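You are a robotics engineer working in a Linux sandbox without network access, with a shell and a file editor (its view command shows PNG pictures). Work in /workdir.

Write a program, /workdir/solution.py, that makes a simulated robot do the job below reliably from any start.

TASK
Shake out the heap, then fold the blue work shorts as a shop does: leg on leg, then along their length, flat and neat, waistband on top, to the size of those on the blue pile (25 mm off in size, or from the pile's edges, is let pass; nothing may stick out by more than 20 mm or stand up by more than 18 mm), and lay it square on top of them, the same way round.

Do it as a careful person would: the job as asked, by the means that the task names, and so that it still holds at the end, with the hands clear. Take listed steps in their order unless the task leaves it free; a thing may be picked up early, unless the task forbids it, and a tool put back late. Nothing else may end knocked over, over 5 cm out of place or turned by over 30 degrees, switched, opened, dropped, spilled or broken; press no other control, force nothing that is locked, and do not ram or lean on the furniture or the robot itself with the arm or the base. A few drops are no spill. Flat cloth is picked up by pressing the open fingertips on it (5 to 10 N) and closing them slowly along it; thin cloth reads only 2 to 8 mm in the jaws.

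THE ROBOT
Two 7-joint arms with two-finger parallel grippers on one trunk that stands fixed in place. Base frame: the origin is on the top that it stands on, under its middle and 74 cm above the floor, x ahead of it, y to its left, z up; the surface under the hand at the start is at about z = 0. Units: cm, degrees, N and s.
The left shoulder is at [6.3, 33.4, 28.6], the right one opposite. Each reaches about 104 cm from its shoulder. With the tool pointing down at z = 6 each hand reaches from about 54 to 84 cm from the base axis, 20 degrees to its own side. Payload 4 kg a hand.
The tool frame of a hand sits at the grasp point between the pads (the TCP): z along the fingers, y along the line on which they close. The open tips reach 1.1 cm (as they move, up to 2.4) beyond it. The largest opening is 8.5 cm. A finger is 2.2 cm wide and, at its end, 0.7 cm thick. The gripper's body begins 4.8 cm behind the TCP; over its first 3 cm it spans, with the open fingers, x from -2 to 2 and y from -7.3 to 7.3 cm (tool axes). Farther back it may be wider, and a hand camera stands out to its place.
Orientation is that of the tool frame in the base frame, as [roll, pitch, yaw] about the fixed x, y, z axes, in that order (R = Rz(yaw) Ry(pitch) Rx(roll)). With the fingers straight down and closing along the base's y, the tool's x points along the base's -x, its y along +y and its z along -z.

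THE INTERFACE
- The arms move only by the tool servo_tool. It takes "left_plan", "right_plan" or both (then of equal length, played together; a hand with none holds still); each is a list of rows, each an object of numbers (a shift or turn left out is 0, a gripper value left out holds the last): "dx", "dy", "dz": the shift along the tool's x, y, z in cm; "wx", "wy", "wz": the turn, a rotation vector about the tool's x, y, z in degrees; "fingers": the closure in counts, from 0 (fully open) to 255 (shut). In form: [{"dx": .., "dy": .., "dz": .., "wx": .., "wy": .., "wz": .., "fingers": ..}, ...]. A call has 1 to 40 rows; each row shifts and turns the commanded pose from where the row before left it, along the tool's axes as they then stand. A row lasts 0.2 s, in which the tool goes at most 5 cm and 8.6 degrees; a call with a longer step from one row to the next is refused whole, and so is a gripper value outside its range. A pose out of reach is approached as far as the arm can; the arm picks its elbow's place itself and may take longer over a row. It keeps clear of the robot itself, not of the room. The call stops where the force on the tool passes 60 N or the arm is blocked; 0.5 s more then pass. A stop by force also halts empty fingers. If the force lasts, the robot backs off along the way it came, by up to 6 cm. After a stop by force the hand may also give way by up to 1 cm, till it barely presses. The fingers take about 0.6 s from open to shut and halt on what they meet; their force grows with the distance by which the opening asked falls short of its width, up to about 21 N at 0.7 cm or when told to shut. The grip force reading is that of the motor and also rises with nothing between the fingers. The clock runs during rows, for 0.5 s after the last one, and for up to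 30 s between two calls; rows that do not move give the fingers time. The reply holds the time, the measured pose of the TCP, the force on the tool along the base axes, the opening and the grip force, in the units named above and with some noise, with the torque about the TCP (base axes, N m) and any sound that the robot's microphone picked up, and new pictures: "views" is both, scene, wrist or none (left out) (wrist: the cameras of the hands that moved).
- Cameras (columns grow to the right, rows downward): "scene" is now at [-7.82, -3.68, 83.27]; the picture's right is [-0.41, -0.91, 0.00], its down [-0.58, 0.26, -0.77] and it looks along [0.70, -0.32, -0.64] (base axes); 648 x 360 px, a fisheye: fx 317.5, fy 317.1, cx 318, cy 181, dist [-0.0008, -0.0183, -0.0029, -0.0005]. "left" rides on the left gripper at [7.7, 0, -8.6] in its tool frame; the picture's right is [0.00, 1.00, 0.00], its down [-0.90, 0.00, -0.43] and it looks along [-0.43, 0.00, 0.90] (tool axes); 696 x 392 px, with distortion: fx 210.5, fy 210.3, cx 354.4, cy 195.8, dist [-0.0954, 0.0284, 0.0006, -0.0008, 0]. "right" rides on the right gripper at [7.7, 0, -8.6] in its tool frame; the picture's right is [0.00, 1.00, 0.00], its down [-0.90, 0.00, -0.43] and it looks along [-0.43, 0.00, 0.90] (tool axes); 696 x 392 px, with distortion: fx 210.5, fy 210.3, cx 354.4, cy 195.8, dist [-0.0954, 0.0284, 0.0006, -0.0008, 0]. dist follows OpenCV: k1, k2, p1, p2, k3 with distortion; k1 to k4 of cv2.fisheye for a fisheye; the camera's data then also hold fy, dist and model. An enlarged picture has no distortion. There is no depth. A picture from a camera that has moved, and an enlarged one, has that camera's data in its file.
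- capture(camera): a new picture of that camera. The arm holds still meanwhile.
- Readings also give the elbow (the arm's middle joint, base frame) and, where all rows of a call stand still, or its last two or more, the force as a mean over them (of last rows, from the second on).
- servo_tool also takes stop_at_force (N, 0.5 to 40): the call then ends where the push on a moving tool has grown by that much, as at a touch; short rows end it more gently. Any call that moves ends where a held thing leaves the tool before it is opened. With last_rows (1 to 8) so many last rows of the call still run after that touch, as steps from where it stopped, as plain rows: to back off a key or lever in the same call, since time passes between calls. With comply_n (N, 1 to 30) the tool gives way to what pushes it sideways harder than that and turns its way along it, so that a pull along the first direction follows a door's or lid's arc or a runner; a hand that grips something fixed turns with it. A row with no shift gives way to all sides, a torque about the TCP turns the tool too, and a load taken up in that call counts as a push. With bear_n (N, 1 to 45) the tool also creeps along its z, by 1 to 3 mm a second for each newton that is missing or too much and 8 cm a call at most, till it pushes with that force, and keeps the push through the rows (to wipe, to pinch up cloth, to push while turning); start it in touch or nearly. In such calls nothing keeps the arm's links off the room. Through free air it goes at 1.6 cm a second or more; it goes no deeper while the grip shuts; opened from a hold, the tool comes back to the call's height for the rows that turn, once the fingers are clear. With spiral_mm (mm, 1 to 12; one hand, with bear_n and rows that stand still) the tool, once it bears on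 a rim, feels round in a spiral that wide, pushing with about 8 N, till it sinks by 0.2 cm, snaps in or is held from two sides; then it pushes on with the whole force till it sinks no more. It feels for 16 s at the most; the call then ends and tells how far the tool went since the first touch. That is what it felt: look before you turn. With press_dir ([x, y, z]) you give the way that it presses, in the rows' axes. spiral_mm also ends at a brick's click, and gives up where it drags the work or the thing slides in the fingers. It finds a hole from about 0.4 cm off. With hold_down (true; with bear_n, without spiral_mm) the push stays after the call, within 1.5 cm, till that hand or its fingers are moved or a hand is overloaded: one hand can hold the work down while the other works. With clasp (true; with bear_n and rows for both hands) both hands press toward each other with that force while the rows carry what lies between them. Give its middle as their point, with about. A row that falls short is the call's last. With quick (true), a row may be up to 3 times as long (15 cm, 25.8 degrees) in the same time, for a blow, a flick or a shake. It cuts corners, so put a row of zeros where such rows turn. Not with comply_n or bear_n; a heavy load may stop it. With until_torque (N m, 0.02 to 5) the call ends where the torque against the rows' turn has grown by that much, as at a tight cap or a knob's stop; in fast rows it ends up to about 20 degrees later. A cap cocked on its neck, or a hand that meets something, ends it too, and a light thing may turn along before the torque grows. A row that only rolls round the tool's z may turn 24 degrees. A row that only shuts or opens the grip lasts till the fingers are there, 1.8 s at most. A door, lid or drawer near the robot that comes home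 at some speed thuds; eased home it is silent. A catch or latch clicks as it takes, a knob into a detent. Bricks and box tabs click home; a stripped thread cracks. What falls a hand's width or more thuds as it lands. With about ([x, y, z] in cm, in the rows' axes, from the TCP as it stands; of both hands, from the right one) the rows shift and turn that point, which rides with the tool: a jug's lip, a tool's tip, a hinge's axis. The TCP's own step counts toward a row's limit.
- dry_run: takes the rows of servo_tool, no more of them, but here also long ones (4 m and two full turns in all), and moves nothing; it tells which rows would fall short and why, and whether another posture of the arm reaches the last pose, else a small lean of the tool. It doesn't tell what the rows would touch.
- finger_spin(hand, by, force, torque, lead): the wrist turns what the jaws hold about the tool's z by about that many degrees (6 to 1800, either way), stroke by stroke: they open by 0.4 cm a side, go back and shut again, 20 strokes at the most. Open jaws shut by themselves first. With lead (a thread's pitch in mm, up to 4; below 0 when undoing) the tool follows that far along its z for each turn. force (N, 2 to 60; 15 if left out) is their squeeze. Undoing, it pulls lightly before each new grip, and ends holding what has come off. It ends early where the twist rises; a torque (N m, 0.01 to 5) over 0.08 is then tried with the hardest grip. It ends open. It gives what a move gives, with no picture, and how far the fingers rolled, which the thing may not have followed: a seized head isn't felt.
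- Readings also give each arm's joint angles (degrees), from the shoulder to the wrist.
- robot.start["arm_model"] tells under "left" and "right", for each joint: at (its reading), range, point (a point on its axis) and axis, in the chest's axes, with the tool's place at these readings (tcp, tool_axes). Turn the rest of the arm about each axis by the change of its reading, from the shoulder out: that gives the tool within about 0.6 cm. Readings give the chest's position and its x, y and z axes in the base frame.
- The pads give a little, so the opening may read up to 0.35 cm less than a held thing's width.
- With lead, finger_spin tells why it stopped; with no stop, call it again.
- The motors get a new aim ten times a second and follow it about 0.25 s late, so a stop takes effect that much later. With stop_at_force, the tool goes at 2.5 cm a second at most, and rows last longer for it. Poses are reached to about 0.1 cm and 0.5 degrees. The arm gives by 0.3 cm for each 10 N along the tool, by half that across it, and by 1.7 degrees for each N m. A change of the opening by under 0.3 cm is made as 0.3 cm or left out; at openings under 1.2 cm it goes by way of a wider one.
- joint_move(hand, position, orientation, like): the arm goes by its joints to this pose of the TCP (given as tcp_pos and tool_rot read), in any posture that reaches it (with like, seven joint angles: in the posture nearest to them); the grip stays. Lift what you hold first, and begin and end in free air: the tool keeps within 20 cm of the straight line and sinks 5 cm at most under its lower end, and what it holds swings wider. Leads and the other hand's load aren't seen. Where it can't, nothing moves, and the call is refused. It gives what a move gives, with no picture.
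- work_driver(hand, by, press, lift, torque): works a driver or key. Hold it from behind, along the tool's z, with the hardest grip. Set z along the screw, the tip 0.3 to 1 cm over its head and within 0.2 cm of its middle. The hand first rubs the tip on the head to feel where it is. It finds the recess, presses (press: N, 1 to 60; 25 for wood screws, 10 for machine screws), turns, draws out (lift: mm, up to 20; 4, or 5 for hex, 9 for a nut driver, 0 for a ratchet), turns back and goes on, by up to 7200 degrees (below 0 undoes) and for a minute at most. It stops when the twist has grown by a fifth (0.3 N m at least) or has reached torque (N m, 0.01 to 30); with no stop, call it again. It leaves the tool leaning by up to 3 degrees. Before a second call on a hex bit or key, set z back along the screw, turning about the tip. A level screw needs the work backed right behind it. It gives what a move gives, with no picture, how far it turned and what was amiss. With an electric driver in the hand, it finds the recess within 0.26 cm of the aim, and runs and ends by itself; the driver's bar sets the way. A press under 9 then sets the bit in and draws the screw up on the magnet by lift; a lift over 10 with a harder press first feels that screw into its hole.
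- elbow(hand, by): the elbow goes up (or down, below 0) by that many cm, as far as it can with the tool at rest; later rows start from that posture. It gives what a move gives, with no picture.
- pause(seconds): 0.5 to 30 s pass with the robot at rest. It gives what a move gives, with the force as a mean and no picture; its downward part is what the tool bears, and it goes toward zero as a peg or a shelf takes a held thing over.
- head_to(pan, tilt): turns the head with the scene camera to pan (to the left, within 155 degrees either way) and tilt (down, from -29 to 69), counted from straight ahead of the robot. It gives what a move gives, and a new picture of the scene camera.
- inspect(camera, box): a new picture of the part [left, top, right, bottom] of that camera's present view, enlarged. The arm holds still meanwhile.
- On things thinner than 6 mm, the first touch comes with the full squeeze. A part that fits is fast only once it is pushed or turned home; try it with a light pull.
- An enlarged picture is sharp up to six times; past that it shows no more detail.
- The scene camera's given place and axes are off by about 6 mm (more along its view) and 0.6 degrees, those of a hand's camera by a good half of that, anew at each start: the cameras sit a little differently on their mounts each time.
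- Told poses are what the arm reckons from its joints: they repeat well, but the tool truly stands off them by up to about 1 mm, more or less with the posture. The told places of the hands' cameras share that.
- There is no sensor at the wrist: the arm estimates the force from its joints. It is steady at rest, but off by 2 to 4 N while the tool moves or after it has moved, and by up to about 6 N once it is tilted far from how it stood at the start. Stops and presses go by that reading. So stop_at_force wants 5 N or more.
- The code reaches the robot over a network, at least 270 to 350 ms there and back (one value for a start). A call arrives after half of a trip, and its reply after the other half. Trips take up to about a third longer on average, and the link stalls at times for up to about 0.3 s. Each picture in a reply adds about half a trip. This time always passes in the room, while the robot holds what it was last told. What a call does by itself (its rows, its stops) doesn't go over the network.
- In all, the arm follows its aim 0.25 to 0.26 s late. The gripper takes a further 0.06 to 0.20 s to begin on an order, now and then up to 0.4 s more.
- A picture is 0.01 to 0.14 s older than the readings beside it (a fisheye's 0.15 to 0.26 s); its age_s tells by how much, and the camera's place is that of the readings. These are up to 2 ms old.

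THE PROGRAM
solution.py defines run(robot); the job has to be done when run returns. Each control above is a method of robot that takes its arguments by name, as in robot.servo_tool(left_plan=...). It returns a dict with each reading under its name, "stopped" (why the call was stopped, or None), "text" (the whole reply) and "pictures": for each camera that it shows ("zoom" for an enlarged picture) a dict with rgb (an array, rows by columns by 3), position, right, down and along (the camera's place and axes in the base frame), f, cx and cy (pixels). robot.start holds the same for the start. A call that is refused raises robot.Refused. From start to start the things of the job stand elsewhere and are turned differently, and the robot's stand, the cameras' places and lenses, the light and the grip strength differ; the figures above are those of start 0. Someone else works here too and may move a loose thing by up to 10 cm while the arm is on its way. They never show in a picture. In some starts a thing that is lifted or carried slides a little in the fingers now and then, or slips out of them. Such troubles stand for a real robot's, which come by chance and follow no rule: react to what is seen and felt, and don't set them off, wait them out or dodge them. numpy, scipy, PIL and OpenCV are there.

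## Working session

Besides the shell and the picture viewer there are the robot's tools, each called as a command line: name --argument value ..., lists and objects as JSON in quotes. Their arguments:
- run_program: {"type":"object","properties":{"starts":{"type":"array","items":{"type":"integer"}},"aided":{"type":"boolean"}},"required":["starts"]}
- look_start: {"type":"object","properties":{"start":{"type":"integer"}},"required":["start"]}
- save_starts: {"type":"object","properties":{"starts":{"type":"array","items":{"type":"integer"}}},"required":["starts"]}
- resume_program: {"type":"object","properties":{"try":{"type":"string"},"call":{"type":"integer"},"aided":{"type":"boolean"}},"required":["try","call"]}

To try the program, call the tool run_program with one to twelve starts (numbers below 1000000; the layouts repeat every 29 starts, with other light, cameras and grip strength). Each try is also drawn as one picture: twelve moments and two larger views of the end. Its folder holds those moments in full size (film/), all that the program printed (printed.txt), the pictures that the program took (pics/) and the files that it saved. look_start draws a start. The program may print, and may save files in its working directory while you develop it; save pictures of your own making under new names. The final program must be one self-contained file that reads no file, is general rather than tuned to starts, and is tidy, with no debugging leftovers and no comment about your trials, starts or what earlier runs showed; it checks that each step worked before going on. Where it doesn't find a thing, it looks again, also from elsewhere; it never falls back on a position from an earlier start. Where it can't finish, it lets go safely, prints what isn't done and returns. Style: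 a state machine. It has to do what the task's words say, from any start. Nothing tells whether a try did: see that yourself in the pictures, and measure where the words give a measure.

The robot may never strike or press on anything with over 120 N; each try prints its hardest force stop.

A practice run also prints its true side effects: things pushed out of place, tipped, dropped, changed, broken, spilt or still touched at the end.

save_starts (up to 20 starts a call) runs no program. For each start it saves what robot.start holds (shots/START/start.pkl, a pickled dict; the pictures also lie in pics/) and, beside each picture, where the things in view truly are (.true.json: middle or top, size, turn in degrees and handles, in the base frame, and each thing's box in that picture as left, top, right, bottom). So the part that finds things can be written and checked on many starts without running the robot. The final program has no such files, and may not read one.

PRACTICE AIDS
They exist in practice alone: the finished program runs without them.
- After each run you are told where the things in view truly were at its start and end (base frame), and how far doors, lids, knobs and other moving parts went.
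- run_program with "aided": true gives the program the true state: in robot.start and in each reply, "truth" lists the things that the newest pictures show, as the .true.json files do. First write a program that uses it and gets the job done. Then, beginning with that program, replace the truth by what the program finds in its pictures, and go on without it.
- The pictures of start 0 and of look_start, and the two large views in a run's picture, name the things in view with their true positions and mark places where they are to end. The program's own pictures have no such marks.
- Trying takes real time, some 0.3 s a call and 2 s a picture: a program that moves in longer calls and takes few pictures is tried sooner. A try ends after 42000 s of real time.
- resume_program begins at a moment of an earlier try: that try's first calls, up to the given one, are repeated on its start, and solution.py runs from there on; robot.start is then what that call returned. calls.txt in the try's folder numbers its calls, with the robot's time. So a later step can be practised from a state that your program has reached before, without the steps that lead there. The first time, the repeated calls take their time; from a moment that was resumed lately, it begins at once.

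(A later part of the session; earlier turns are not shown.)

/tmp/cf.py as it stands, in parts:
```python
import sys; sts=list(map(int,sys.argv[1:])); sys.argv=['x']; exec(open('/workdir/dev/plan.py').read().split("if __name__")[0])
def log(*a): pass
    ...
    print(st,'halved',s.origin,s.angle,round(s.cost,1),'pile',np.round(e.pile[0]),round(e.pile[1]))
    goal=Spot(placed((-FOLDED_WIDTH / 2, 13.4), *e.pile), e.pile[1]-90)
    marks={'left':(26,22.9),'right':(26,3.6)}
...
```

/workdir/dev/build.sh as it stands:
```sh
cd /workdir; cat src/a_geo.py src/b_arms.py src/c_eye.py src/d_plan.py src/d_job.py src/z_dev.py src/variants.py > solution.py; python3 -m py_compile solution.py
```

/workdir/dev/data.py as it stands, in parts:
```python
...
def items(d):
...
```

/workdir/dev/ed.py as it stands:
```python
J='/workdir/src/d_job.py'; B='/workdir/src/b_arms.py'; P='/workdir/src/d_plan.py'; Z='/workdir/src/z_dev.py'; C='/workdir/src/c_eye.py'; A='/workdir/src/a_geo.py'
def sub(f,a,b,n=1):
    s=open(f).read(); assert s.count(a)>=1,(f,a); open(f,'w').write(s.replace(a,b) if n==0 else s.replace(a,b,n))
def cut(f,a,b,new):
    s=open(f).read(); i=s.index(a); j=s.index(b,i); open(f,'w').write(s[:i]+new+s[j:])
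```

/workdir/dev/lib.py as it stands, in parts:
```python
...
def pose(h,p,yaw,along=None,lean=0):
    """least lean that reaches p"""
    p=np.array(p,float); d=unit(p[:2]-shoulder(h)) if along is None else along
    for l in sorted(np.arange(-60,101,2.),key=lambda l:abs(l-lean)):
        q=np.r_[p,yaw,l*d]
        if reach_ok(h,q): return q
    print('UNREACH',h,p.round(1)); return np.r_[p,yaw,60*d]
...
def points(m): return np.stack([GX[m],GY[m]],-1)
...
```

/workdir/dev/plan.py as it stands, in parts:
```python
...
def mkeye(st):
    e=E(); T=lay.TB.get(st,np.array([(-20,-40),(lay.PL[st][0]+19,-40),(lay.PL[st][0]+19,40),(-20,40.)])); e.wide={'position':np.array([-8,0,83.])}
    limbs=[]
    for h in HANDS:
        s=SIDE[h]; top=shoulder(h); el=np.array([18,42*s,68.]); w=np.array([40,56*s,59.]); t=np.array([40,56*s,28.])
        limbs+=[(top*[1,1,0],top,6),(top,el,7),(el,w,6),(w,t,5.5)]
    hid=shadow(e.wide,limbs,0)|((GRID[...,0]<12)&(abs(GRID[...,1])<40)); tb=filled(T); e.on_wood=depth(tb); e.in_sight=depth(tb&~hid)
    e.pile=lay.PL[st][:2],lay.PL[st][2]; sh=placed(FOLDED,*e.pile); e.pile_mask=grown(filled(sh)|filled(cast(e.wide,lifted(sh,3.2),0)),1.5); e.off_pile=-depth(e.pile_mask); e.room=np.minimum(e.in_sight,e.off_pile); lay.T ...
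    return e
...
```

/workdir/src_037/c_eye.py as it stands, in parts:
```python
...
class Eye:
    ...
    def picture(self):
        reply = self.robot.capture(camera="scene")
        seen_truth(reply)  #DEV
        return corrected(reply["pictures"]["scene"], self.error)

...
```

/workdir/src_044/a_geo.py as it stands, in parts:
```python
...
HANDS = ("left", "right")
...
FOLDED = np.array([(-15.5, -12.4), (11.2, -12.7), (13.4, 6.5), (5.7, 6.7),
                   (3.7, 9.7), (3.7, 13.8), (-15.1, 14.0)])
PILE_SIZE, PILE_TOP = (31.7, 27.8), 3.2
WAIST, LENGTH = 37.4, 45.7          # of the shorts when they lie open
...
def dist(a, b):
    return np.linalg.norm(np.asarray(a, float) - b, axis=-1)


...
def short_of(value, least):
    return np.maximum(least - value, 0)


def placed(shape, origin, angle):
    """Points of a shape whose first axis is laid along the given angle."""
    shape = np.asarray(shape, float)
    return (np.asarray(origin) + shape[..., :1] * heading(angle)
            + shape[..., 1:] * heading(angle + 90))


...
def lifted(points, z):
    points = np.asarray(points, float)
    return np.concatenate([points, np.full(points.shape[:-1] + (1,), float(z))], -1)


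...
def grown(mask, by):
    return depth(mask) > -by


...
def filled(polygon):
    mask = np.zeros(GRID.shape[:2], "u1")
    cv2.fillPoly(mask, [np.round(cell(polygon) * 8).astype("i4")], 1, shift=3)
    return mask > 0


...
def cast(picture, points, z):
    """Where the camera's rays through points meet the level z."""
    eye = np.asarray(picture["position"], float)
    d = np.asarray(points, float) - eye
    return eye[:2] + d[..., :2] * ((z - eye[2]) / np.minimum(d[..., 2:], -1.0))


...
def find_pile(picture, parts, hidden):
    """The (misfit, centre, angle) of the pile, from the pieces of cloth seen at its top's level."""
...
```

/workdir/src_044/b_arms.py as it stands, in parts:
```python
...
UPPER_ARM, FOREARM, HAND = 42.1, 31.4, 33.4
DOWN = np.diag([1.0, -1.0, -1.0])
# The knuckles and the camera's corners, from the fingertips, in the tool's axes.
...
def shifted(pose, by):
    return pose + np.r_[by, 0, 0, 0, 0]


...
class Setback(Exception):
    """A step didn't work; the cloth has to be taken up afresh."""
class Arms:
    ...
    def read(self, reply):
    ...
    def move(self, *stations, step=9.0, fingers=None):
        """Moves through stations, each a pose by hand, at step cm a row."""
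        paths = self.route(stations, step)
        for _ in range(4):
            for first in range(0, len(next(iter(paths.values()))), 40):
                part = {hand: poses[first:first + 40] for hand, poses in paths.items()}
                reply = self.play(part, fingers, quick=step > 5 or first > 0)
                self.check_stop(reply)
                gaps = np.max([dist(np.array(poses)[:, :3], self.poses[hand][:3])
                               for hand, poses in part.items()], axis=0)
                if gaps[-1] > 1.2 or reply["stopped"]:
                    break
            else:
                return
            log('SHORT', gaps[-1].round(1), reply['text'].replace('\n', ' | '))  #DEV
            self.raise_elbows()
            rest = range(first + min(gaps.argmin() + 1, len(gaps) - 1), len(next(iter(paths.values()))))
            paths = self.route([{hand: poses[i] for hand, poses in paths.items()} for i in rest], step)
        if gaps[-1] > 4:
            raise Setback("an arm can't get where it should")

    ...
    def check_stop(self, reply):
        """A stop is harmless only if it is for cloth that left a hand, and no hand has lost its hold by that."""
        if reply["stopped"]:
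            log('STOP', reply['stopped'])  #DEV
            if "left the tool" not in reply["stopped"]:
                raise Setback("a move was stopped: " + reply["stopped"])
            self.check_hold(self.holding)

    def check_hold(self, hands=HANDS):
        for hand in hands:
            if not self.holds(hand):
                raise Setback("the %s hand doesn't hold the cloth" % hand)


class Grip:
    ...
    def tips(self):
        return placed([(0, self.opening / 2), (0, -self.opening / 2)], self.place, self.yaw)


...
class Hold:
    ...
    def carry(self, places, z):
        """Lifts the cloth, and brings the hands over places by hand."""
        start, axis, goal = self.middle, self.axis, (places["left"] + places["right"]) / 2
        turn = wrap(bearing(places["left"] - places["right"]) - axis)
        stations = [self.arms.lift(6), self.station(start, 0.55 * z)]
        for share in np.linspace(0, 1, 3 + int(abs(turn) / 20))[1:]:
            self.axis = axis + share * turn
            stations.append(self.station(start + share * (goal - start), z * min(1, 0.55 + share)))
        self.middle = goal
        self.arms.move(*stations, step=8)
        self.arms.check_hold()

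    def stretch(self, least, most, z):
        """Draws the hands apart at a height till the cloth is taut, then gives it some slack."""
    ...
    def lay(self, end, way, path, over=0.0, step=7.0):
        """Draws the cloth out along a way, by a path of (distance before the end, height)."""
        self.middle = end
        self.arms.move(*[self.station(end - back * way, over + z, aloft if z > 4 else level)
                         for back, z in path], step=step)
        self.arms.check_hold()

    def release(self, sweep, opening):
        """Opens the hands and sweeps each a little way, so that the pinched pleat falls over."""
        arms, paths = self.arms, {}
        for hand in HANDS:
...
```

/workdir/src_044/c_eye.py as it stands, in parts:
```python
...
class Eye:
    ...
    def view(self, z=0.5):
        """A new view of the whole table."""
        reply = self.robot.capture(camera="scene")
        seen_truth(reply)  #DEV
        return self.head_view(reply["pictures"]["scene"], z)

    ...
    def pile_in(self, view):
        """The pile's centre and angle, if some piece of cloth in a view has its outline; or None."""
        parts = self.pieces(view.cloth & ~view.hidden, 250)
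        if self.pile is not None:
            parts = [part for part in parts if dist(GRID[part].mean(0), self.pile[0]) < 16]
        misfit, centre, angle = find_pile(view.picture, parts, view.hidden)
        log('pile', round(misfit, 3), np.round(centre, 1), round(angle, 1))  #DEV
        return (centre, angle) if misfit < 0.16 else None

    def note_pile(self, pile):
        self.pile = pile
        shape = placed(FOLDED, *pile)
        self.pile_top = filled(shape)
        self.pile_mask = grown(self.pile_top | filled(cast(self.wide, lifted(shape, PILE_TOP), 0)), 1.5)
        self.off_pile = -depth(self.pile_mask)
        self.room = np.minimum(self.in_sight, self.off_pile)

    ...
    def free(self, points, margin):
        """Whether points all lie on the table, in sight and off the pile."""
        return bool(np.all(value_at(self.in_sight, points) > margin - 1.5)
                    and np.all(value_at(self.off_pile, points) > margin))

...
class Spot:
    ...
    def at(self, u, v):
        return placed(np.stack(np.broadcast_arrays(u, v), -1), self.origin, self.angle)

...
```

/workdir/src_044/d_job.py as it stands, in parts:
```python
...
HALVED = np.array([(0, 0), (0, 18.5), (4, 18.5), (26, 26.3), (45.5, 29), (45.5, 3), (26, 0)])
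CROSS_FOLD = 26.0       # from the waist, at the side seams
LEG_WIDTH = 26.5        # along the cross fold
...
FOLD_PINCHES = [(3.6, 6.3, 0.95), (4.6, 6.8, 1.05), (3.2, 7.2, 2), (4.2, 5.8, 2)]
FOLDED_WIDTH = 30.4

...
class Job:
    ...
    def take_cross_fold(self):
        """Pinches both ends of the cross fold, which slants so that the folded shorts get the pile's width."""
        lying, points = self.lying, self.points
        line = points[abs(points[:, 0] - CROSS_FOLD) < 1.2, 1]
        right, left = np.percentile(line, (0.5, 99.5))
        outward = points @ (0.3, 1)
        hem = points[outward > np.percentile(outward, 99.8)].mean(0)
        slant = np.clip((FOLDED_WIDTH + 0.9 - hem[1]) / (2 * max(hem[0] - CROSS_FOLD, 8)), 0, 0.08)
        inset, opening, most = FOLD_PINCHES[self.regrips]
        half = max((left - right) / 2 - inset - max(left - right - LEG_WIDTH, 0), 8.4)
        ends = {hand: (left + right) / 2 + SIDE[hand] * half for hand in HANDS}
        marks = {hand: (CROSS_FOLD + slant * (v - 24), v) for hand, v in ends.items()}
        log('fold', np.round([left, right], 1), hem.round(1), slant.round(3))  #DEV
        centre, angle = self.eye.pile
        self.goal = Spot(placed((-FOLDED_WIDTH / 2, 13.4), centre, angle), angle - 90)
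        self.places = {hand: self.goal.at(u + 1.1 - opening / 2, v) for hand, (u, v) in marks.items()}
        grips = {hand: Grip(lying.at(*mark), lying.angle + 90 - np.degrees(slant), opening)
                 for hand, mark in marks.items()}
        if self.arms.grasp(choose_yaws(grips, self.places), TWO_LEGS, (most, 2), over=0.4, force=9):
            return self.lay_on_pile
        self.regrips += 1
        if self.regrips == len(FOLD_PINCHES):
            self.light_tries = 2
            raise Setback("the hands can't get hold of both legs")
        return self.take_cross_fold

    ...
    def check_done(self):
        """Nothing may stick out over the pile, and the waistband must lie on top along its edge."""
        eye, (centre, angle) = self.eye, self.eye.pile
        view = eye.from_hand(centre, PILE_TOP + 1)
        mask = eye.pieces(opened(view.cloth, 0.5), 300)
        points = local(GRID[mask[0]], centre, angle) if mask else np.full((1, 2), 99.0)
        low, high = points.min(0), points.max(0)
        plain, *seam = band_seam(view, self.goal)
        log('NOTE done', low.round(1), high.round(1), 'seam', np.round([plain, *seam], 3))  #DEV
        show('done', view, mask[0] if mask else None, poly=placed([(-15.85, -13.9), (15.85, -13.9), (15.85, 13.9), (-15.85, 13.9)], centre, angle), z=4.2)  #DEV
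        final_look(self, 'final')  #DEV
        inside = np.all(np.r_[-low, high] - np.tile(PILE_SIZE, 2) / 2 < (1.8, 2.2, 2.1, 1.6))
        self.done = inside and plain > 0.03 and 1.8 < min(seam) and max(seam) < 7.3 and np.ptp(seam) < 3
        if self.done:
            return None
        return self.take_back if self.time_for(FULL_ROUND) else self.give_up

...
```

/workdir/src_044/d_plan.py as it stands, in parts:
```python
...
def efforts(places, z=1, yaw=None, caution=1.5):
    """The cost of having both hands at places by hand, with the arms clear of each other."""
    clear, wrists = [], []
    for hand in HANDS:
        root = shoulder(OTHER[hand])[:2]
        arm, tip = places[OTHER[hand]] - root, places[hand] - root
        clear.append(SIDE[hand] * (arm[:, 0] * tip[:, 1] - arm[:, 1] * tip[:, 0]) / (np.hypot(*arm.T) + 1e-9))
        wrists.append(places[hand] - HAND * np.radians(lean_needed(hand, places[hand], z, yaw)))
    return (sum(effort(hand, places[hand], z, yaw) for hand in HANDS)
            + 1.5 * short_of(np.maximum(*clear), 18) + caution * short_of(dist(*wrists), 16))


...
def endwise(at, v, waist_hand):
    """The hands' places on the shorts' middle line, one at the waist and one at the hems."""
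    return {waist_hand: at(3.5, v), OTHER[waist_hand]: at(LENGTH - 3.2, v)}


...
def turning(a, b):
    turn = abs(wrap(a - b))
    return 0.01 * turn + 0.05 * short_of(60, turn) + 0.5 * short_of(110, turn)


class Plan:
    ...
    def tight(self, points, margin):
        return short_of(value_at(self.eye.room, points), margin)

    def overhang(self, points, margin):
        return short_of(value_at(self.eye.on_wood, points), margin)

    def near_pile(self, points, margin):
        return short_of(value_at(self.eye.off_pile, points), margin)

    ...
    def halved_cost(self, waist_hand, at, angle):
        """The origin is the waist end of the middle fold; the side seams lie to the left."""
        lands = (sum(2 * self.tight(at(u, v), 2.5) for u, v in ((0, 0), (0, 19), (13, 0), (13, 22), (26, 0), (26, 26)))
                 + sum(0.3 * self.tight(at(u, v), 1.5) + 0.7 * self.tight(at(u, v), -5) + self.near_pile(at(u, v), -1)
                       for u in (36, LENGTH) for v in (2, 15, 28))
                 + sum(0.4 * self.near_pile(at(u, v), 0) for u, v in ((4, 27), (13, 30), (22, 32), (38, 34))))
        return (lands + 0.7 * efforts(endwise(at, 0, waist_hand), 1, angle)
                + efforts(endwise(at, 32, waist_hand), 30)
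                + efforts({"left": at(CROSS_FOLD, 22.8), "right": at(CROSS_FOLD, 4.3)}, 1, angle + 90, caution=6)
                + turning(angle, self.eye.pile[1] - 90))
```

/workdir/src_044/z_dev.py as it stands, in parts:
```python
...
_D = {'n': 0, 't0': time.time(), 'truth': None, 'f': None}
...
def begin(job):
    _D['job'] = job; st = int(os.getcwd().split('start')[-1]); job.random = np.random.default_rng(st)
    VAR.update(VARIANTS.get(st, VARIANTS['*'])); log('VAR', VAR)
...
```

View /workdir/dev/m.png

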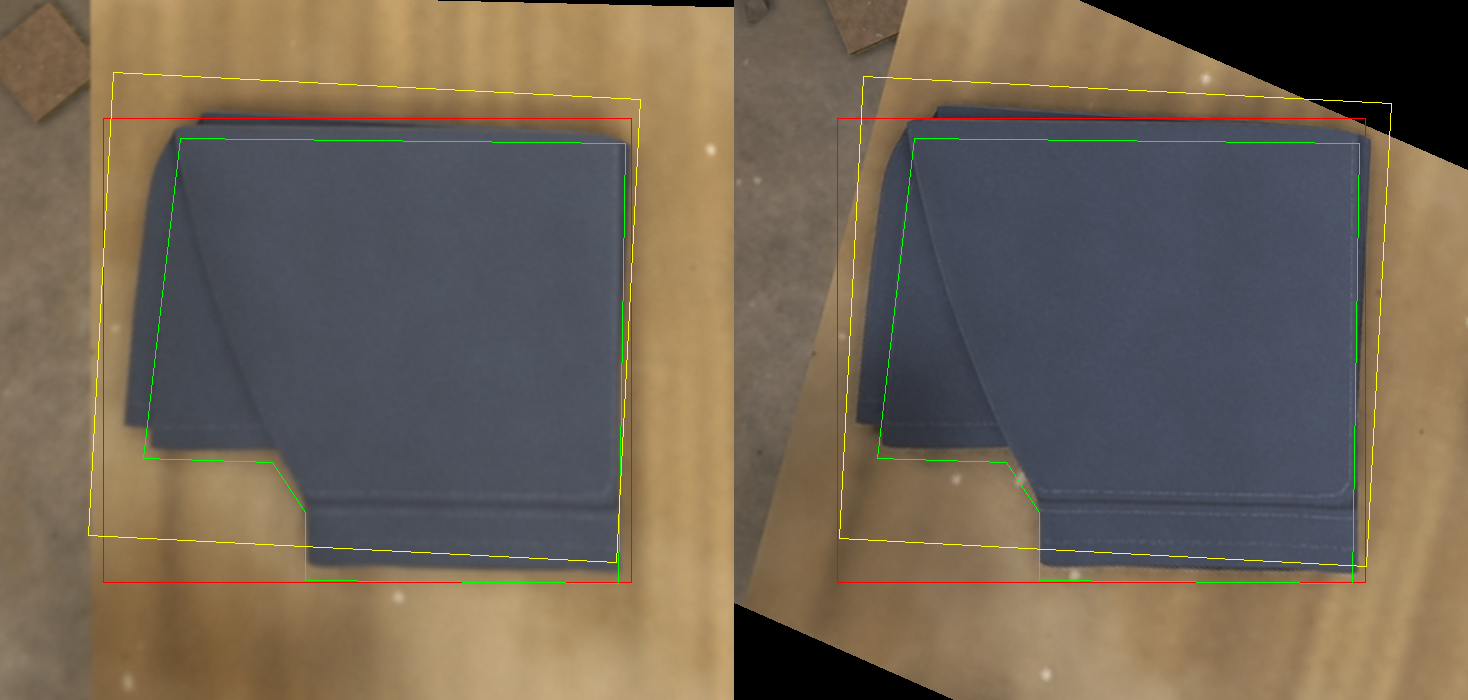

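```bash
cd /workdir; grep -E "SHORT 2.[67] " runs/044_start78/log.txt | tr '|' '\n' | grep -E "right_(tcp|ft|wrist|tool)|SHORT"; grep -hE "^(STOP|SHORT)" runs/044_start*/log.txt | cut -c1-60 | sed 's/time:.*//' | sort | uniq -c | sort -rn | head -30; grep -c SHORT runs/044_start*/log.txt
```

```text
SHORT 2.6 time: 332.3 
 right_tcp_pos: [43.07, -14.3, 5.81] 
 right_tool_rot: [-176.8, 0.1, -49.7] 
 right_ft_force: [6.0, 14.4, 37.5] 
 right_wrist_torque: [0.71, 0.07, 0.04] 
SHORT 2.7 time: 740.7 
 right_tcp_pos: [43.23, -14.37, 5.79] 
 right_tool_rot: [-176.4, -0.2, -50.3] 
 right_ft_force: [8.3, 12.7, 34.3] 
 right_wrist_torque: [0.28, -0.07, 0.16] 
      3 STOP stopped in row 5 (left hand): the held thing left the t
      2 STOP stopped in row 1 (right hand): the force on the tool pa
      2 SHORT 16.2 
      2 SHORT 16.1 
      2 SHORT 1.2 
      1 STOP stopped in row 14 (left hand): the arm was blocked (arm
      1 STOP pinch stopped in row 8 (left hand): the held thing left
      1 SHORT 3.3 
      1 SHORT 2.9 
      1 SHORT 2.7 
      1 SHORT 2.6 
      1 SHORT 2.5 
      1 SHORT 2.3 
      1 SHORT 19.8 
      1 SHORT 16.5 
      1 SHORT 16.4 
      1 SHORT 1.4 
      1 SHORT 1.3 
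runs/044_start30/log.txt:0
runs/044_start33/log.txt:0
runs/044_start35/log.txt:0
runs/044_start37/log.txt:0
runs/044_start38/log.txt:0
runs/044_start39/log.txt:0
runs/044_start40/log.txt:1
runs/044_start48/log.txt:2
runs/044_start58/log.txt:0
runs/044_start70/log.txt:4
runs/044_start78/log.txt:10
runs/044_start83/log.txt:0
```

```bash
cd /workdir; for s in 33 48 70 83 58; do echo "== $s"; grep -E -B1 "^SHORT" runs/044_start$s/log.txt | tr '|' '\n' | grep -E "^==|^SHORT|out of reach" | cut -c1-200 | head -12; done; grep -B12 -A3 SETBACK runs/044_start83/log.txt | cut -c1-230
```

```text
== 33
== 48
SHORT 16.5 time: 474.1 
SHORT 19.8 time: 521.1 
== 70
SHORT 16.1 time: 266.5 
 left hand out of reach, approached as far as the arm can: row 13 (row 13: the arm would meet the other arm; short by 3.3 cm and 1.0 degrees) 
 right hand out of reach, approached as far as the arm can: row 13 (row 13: the arm would meet the other arm; short by 0.9 cm and 1.0 degrees) 
SHORT 16.2 time: 268.4 
 left hand out of reach, approached as far as the arm can: row 1 (row 1: the arm would meet the other arm; short by 5.3 cm and 2.0 degrees) 
 right hand out of reach, approached as far as the arm can: row 1 (row 1: the arm would meet the other arm; short by 1.2 cm and 1.0 degrees) 
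SHORT 16.2 time: 269.6 
 left hand out of reach, approached as far as the arm can: row 1 (row 1: the arm would meet the other arm; short by 5.3 cm and 2.0 degrees) 
 right hand out of reach, approached as far as the arm can: row 1 (row 1: the arm would meet the other arm; short by 1.2 cm and 1.0 degrees) 
SHORT 16.1 time: 270.6 
 left hand out of reach, approached as far as the arm can: row 1 (row 1: the arm would meet the other arm; short by 5.2 cm and 2.0 degrees) 
 right hand out of reach, approached as far as the arm can: row 1 (row 1: the arm would meet the other arm; short by 1.2 cm and 1.0 degrees) 
== 83
== 58
show tail t 97.5 cpu 1094 | l [39.9,56.0,26.0,0.1,-0.2,-0.1] F[0,1,0] w4.96 J[-32,15,3,93,-1,72,35] | r [38.7,-32.9,35.9,29.5,-9.1,0.4] F[1,1,0] w0.56 J[-5,9,-5,83,0,97,29]
   T [[39.1, -9.0, 0.1], [40.3, -33.8, 33.4], [40.3, -34.5, 6.6], [30.1, -1.0, 1.3]] neck [31.2, -18.5, 0.8] top 39.0 open 0.19 box [[43.8, -2.6], [30.0, -0.2], [36.4, -34.4], [50.3, -34.0]]
pinch t 106.9 cpu 1259 | l [31.9,-2.4,0.5,-54.8,0.3,-0.5] F[-2,-1,10] w0.8 J[43,42,-15,108,19,32,-16] | r [38.7,-32.9,35.9,29.5,-9.1,0.4] F[2,0,-1] w0.56 J[-5,9,-5,83,0,97,29]
== lay_pair
span 53.8
== check_pair
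band 0.0
show pair t 130.2 cpu 1717 | l [85.1,38.1,11.2,-25.0,18.0,1.2] F[0,-1,-1] w0.68 J[5,65,35,34,-35,68,40] | r [63.2,-8.3,11.0,-24.8,0.1,0.2] F[1,0,-1] w0.56 J[16,52,-16,59,13,70,-55]
   T [[82.7, 41.1, 0.3], [63.7, -10.5, 8.6], [65.7, 17.4, 0.6], [83.0, 39.1, 10.6]] neck [81.7, 27.5, 2.8] top 14.9 open 0.25 box [[93.4, 36.5], [84.5, 43.0], [60.6, -7.3], [66.4, -12.6]]
== take_apex
apex ['right', 'left'] ['right', 'left']
pinch t 140.3 cpu 1855 | l [85.0,38.3,11.1,-24.8,17.9,1.3] F[-1,-1,-2] w0.68 J[5,65,35,35,-35,67,40] | r [69.0,16.2,0.6,-16.6,32.0,-9.2] F[1,-1,7] w0.0 J[51,76,4,32,31,61,-80]
SETBACK the right hand doesn't hold the cloth
setback t 140.3 cpu 1855 | l [85.0,38.3,11.1,-24.8,17.9,1.3] F[-1,-1,-2] w0.68 J[5,65,35,35,-35,67,40] | r [69.0,16.2,0.6,-16.6,32.0,-9.2] F[1,-1,7] w0.0 J[51,76,4,32,31,61,-80]
== recover
== shake_out
```

```bash
cd /workdir; cat > /tmp/e2.py <<'E'
exec(open('/workdir/dev/ed.py').read())
cut(P,'''        lands = (sum(2 * self.tight(at(u, v), 2.5) for u, v in ((0, 0)''','''                + turning(angle, self.eye.pile[1] - 90))''','''        lands = (sum(2 * self.tight(at(u, v), 2.5) for u, v in ((0, 0), (0, 19), (13, 0), (13, 22), (26, 0), (26, 26)))
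                 + sum(0.3 * self.overhang(at(u, v), 1.5) + 0.7 * self.overhang(at(u, v), -5)
                       + 0.4 * self.near_pile(at(u, v), 0) for u in (36, LENGTH) for v in (2, 15, 28))
                 + sum(0.4 * self.near_pile(at(u, v), 0) for u, v in ((4, 27), (13, 30), (22, 32), (38, 34))))
        fingers = sum(10 * self.near_pile(at(u, v), 0.5)
                      for u, v in [*itertools.product((2, 44), (-5, 0, 6)), (31, 3), (31, 23)])
        cross_fold = [efforts({"left": at(u, 23), "right": at(u, 3.5)}, 1, angle + turn, caution=6)
                      for u, turn in ((CROSS_FOLD - 1, 88), (CROSS_FOLD + 3, 80))]
        return (lands + fingers + np.maximum(*cross_fold) + 0.7 * efforts(endwise(at, 0, waist_hand), 1, angle)
                + efforts(endwise(at, 32, waist_hand), 30)
''')
sub(P,'''efforts(endwise(at, 32, waist_hand), 30)
                + turning(''','''efforts(endwise(at, 32, waist_hand), 30) + turning(''')
sub(P,"short_of(dist(*wrists), 16)","short_of(dist(*wrists), 17)")
sub(J,"CROSS_FOLD = 26.0 ","CROSS_FOLD = 26.5 ")
E
python3 /tmp/e2.py; sh dev/build.sh; python3 dev/plan.py 0 9 12 20 22 19 25 1 2 3 4 5 6 7 8 10 | cut -c1-160
```

```text
0 plan left ([29.0, -21.0], 70.0, 1.7) ([29.0, 6.0], -70.0, 1.0) ([68.0, -28.0], 0.0, 0.0) ([34.0, 12.0], -75.0, 3.9) ([16.0, 16.0], -40.0, 3.3)
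9 plan right ([30.0, -6.0], 90.0, 1.6) ([32.0, 2.0], -70.0, 1.0) ([72.0, -14.0], 15.0, 0.0) ([24.0, -15.0], 30.0, 2.0) ([30.0, -27.0], 30.0, 2.6)
12 plan left ([28.0, -28.0], 80.0, 3.2) ([28.0, 15.0], -80.0, 2.1) ([66.0, -16.0], 10.0, 2.0) ([32.0, 10.0], -75.0, 7.3) ([14.0, 18.0], -55.0, 15.1)
20 plan left ([28.0, -20.0], 80.0, 4.9) ([29.0, 24.0], -80.0, 2.2) ([64.0, -26.0], 5.0, 3.5) ([32.0, 4.0], -75.0, 13.5) ([14.0, 16.0], -65.0, 15.4)
22 plan left ([29.0, -21.0], 70.0, 1.9) ([32.0, 2.0], -70.0, 1.0) ([70.0, -32.0], -5.0, 0.1) ([34.0, 10.0], -75.0, 3.8) ([16.0, 12.0], -40.0, 1.8)
19 plan right ([29.0, -8.0], 70.0, 1.0) ([29.0, 26.0], -80.0, 3.0) ([77.0, 28.0], 10.0, 5.8) ([28.0, 3.0], 45.0, 9.3) ([41.0, -10.0], 45.0, 0.4)
25 plan right ([29.0, -8.0], 70.0, 1.0) ([29.0, 21.0], -80.0, 2.6) ([74.0, 16.0], -20.0, 6.3) ([28.0, -3.0], 45.0, 4.5) ([42.0, -15.0], 45.0, 0.1)
1 plan left ([29.0, -26.0], 40.0, 2.6) ([41.0, -4.0], -50.0, 2.3) ([66.0, -8.0], 15.0, 2.1) ([23.0, -3.0], -5.0, 4.3) ([18.0, -15.0], -35.0, 1.7)
2 plan left ([29.0, -12.0], 80.0, 1.5) ([36.0, -2.0], -40.0, 1.7) ([71.0, -9.0], 10.0, 0.1) ([28.0, -2.0], -5.0, 2.9) ([18.0, -14.0], -30.0, 0.5)
3 plan left ([29.0, -12.0], 70.0, 1.2) ([32.0, 2.0], -50.0, 1.5) ([76.0, -16.0], 0.0, 0.0) ([26.0, 8.0], -35.0, 2.2) ([20.0, -14.0], -35.0, 0.4)
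4 plan left ([29.0, -27.0], 40.0, 2.8) ([40.0, -6.0], -40.0, 2.0) ([66.0, -8.0], 15.0, 2.0) ([24.0, -3.0], -10.0, 4.6) ([18.0, -15.0], -35.0, 1.6)
5 plan left ([29.0, -10.0], 70.0, 1.4) ([35.0, 0.0], -50.0, 1.6) ([76.0, -16.0], 0.0, 0.0) ([26.0, 8.0], -25.0, 2.6) ([20.0, -14.0], -30.0, 0.3)
6 plan left ([28.0, -20.0], 80.0, 2.3) ([40.0, -4.0], -40.0, 1.8) ([66.0, -8.0], 15.0, 1.3) ([26.0, -2.0], -10.0, 4.0) ([20.0, -15.0], -35.0, 1.0)
7 plan left ([29.0, -21.0], 80.0, 2.0) ([40.0, -4.0], -40.0, 1.8) ([68.0, -8.0], 15.0, 0.9) ([28.0, -2.0], -10.0, 3.5) ([20.0, -15.0], -35.0, 0.8)
8 plan left ([29.0, -12.0], 70.0, 1.2) ([38.0, -3.0], -40.0, 1.7) ([71.0, -10.0], 10.0, 0.0) ([29.0, 8.0], -50.0, 2.3) ([20.0, -8.0], -45.0, 0.6)
10 plan left ([29.0, -15.0], 80.0, 1.5) ([32.0, 2.0], -50.0, 1.5) ([72.0, -14.0], 5.0, 0.0) ([26.0, 3.0], -10.0, 2.5) ([18.0, -12.0], -25.0, 0.4)
2.886432409286499
```

View /workdir/dev/m.png

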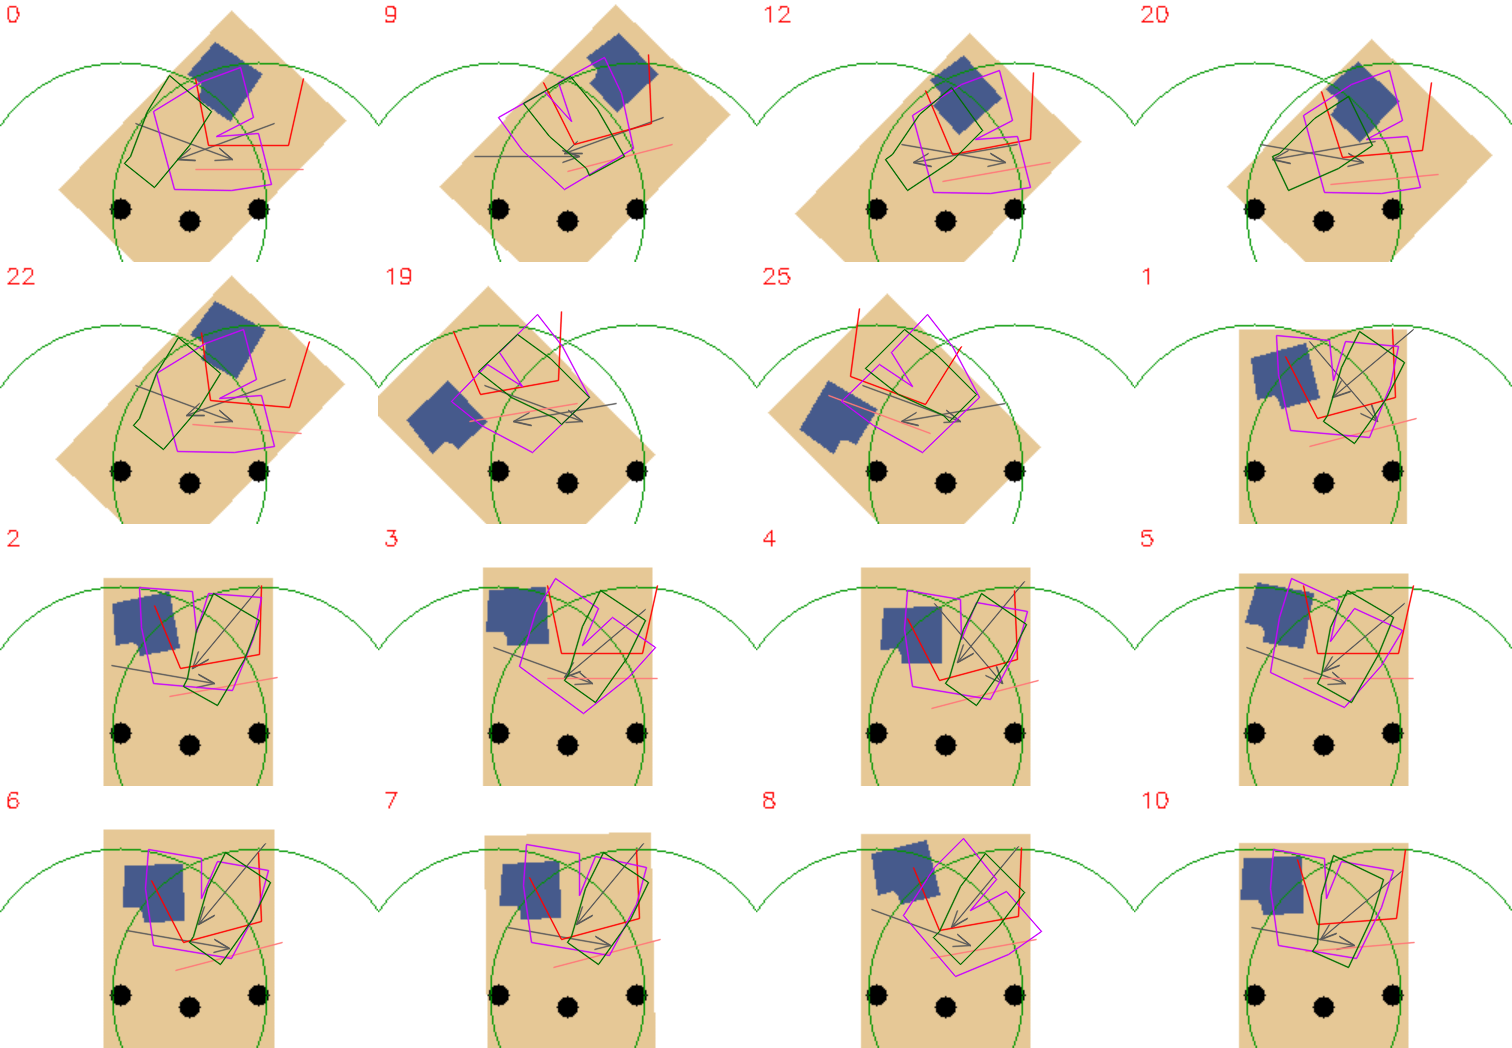

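```bash
cd /workdir; cat > /tmp/e3.py <<'E'
exec(open('/workdir/dev/ed.py').read())
sub(P,"[*itertools.product((2, 44), (-5, 0, 6)), (31, 3), (31, 23)]","[*itertools.product((2, 41, 44), (-5, 0, 6)), (32, 3), (32, 23)]")
sub(C,'''        self.pile_mask = grown(self.pile_top | filled(cast(self.wide, lifted(shape, PILE_TOP), 0)), 1.5)
''','''        hull = cv2.convexHull(np.r_[shape, cast(self.wide, lifted(shape, PILE_TOP), 0)].astype("f4"))
        self.pile_mask = grown(filled(hull[:, 0]), 1.5)
''')
sub(C,'''        misfit, centre, angle = find_pile(view.picture, parts, view.hidden)
''','''        misfit, centre, angle = find_pile(view.picture, parts, view.hidden)
        if dist(view.picture["position"][:2], centre) < 30:
            centre = placed((0, 1), centre, angle)      # from above, the pairs below show at the cross fold
''')
sub(B,'''                self.check_stop(reply)
                gaps =''','''                self.check_stop(reply)
                self.check_clear(part)
                gaps =''')
sub(B,'''    def check_hold(self, hands=HANDS):''','''    def check_clear(self, hands):
        for hand in hands:
            if np.linalg.norm(self.reply[hand + "_ft_force"]) > 26:
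                raise Setback("the %s hand met something" % hand)

    def check_hold(self, hands=HANDS):''')
cut(B,'''        """Draws the cloth out along a way''','''        self.arms.check_hold()

    def release''','''        """Draws the cloth out along a way, by a path of (distance before the end, height).

        A hand that leans forward stays back a little, as the cloth curls out ahead of its tips.
        """
        self.middle = end
        stations = [self.station(end - back * way, over + z, aloft if z > 4 else level) for back, z in path]
        self.arms.move(*[{hand: shifted(pose, -CURL * max(pose[4:] @ way, 0) * way) for hand, pose in station.items()}
                         for station in stations], step=step)
''')
sub(B,'''DOWN = np.diag''','''CURL = 0.045    # cm that held cloth runs ahead of the fingertips, for each degree of lean
DOWN = np.diag''')
sub(J,"FOLDED_WIDTH = 30.4","FOLDED_WIDTH = 31.1\nON_PILE = (-15.2, 13.4)     # where the waist end of the middle fold is to lie, in the axes of FOLDED")
sub(J,'''        outward = points @ (0.3, 1)
        hem = points[outward > np.percentile(outward, 99.8)].mean(0)
''','''        outward, hem = points @ (0.3, 1), HALVED[4]
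        if self.eye.free(lying.at(*hem), 1):
            hem = points[outward > np.percentile(outward, 99.8)].mean(0)
''')
sub(J,"8)), 0, 0.08)","8)), 0, 0.1)")
sub(J,"placed((-FOLDED_WIDTH / 2, 13.4), centre, angle)","placed(ON_PILE, centre, angle)")
sub(J,"1.8 < min(seam) and max(seam) < 7.3","1.8 < min(seam) < 6.4")
sub(Z,"    _D['job'] = job; st = int(os.getcwd().split('start')[-1]); job.random","    _D['job'] = job; st = os.getcwd().split('start')[-1]; st = int(st) if st.isdigit() else 0; job.random")
sub('/workdir/dev/plan.py',"e.pile_mask=grown(filled(sh)|filled(cast(e.wide,lifted(sh,3.2),0)),1.5)","e.pile_mask=grown(filled(cv2.convexHull(np.r_[sh,cast(e.wide,lifted(sh,3.2),0)].astype('f4'))[:,0]),1.5)")
E
python3 /tmp/e3.py; sh dev/build.sh; python3 dev/plan.py 0 9 12 20 22 19 25 1 | cut -c1-160; sed -i 's/placed((-FOLDED_WIDTH \/ 2, 13.4)/placed(ON_PILE/' /tmp/cf.py; python3 /tmp/cf.py 0 9 12 20 22 | grep -E "halved|pinch| 0 5"
```

```text
0 plan left ([29.0, -21.0], 70.0, 1.7) ([29.0, 6.0], -70.0, 1.0) ([68.0, -28.0], 0.0, 0.0) ([34.0, 12.0], -75.0, 4.5) ([16.0, 16.0], -40.0, 3.4)
9 plan left ([30.0, -6.0], 90.0, 1.6) ([32.0, 2.0], -70.0, 1.0) ([68.0, -28.0], 0.0, 0.0) ([26.0, 21.0], -40.0, 4.3) ([20.0, 12.0], -45.0, 0.2)
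12 plan left ([28.0, -28.0], 80.0, 3.2) ([28.0, 15.0], -80.0, 2.1) ([66.0, -16.0], 10.0, 2.0) ([32.0, 10.0], -75.0, 7.7) ([16.0, 22.0], -60.0, 18.1)
20 plan left ([28.0, -20.0], 80.0, 4.9) ([29.0, 24.0], -80.0, 2.2) ([64.0, -26.0], 5.0, 3.5) ([32.0, 4.0], -75.0, 13.6) ([16.0, 20.0], -70.0, 19.2)
22 plan left ([29.0, -21.0], 70.0, 1.9) ([32.0, 2.0], -70.0, 1.0) ([70.0, -32.0], -5.0, 0.1) ([34.0, 10.0], -75.0, 4.3) ([16.0, 12.0], -40.0, 2.0)
19 plan right ([29.0, -8.0], 70.0, 1.0) ([29.0, 26.0], -80.0, 3.0) ([77.0, 28.0], 10.0, 5.8) ([28.0, 3.0], 45.0, 9.3) ([41.0, -10.0], 45.0, 0.4)
25 plan right ([29.0, -8.0], 70.0, 1.0) ([29.0, 21.0], -80.0, 2.6) ([74.0, 16.0], -20.0, 6.3) ([28.0, -3.0], 45.0, 4.5) ([42.0, -15.0], 45.0, 0.1)
1 plan left ([29.0, -26.0], 40.0, 2.6) ([41.0, -4.0], -50.0, 2.3) ([66.0, -8.0], 15.0, 2.1) ([24.0, -3.0], -5.0, 4.7) ([18.0, -15.0], -35.0, 1.7)
2.8530328273773193
0 halved [15.5 16.5] -40.0 3.4 pile [ 68. -14.] 57
   pinch {'left': [50.0, 17.0, 1.0, 50.0, 0.0, 0.0], 'right': [38.0, 3.0, 1.0, 50.0, 0.0, 0.0]} (4.8, 'grip', 'cam')
    0 5 {'left': [81.0, -14.0, 6.0, 57.0, 28.0, -17.0], 'right': [70.0, -30.0, 5.0, 57.0, 0.0, 0.0]} (6.3, 'grip', 'cam') [0.0, 0.0]
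9 halved [20. 12.] -45.0 0.2 pile [ 73. -23.] 44
   pinch {'left': [55.0, 10.0, 1.0, 45.0, 0.0, 0.0], 'right': [41.0, -4.0, 1.0, 45.0, 0.0, 0.0]} (4.8, 'grip', 'cam')
    0 5 {'left': [86.0, -25.0, 6.0, 44.0, 48.0, -35.0], 'right': [72.0, -39.0, 5.0, 44.0, 0.0, 0.0]} (7.9, 'grip', 'cam') [0.0, 0.0]
12 halved [15.5 22.5] -60.0 18.1 pile [62. -7.] 43
   pinch {'left': [48.0, 11.0, 1.0, 30.0, 0.0, 0.0], 'right': [32.0, 2.0, 1.0, 30.0, 0.0, 0.0]} (4.8, 'grip', 'cam')
    0 5 {'left': [75.0, -9.0, 5.0, 43.0, 16.0, -10.0], 'right': [61.0, -22.0, 5.0, 43.0, 0.0, 0.0]} (4.4, 'grip', 'cam') [0.0, 0.0]
20 halved [15.5 19.5] -70.0 19.2 pile [ 59. -16.] 47
   pinch {'left': [46.0, 3.0, 1.0, 20.0, 0.0, 0.0], 'right': [28.0, -4.0, 1.0, 20.0, 0.0, 0.0]} (4.8, 'grip', 'cam')
    0 5 {'left': [72.0, -17.0, 5.0, 47.0, 18.0, -14.0], 'right': [58.0, -31.0, 5.0, 47.0, 0.0, 0.0]} (5.3, 'grip', 'cam') [0.0, 0.0]
22 halved [15.5 12. ] -40.0 2.0 pile [ 70. -16.] 60
   pinch {'left': [50.0, 13.0, 1.0, 50.0, 0.0, 0.0], 'right': [38.0, -2.0, 1.0, 50.0, 0.0, 0.0]} (4.8, 'grip', 'cam')
    0 5 {'left': [83.0, -14.0, 6.0, 60.0, 31.0, -19.0], 'right': [73.0, -31.0, 5.0, 60.0, 0.0, 0.0]} (7.0, 'grip', 'cam') [0.0, 0.0]
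```

View /workdir/dev/m.png

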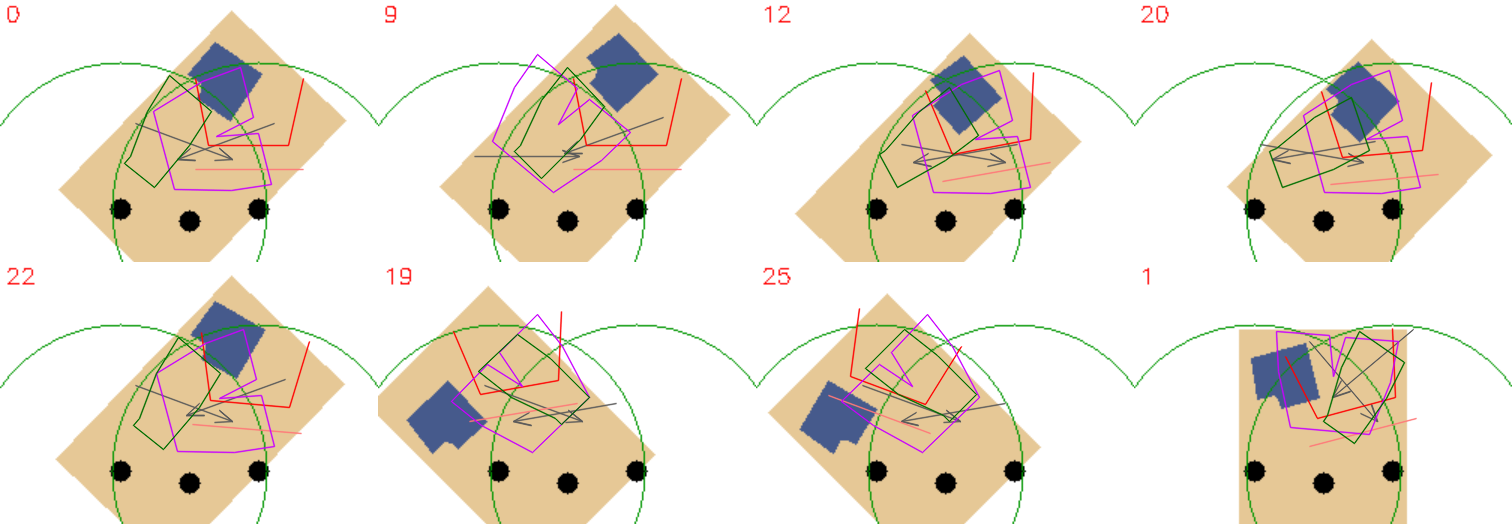

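```bash
cd /workdir && ls && wc -l src/* solution.py && cat dev/build.sh && nproc
```

```text
__pycache__
dev
exp
pics
runs
shots
solution.py
src
src_037
src_039
src_042
src_043
src_044
src_old
start0
   320 src/a_geo.py
   463 src/b_arms.py
   349 src/c_eye.py
   505 src/d_job.py
   153 src/d_plan.py
     2 src/variants.py
    56 src/z_dev.py
  1848 solution.py
  3696 total
cd /workdir; cat src/a_geo.py src/b_arms.py src/c_eye.py src/d_plan.py src/d_job.py src/z_dev.py src/variants.py > solution.py; python3 -m py_compile solution.py
2
```

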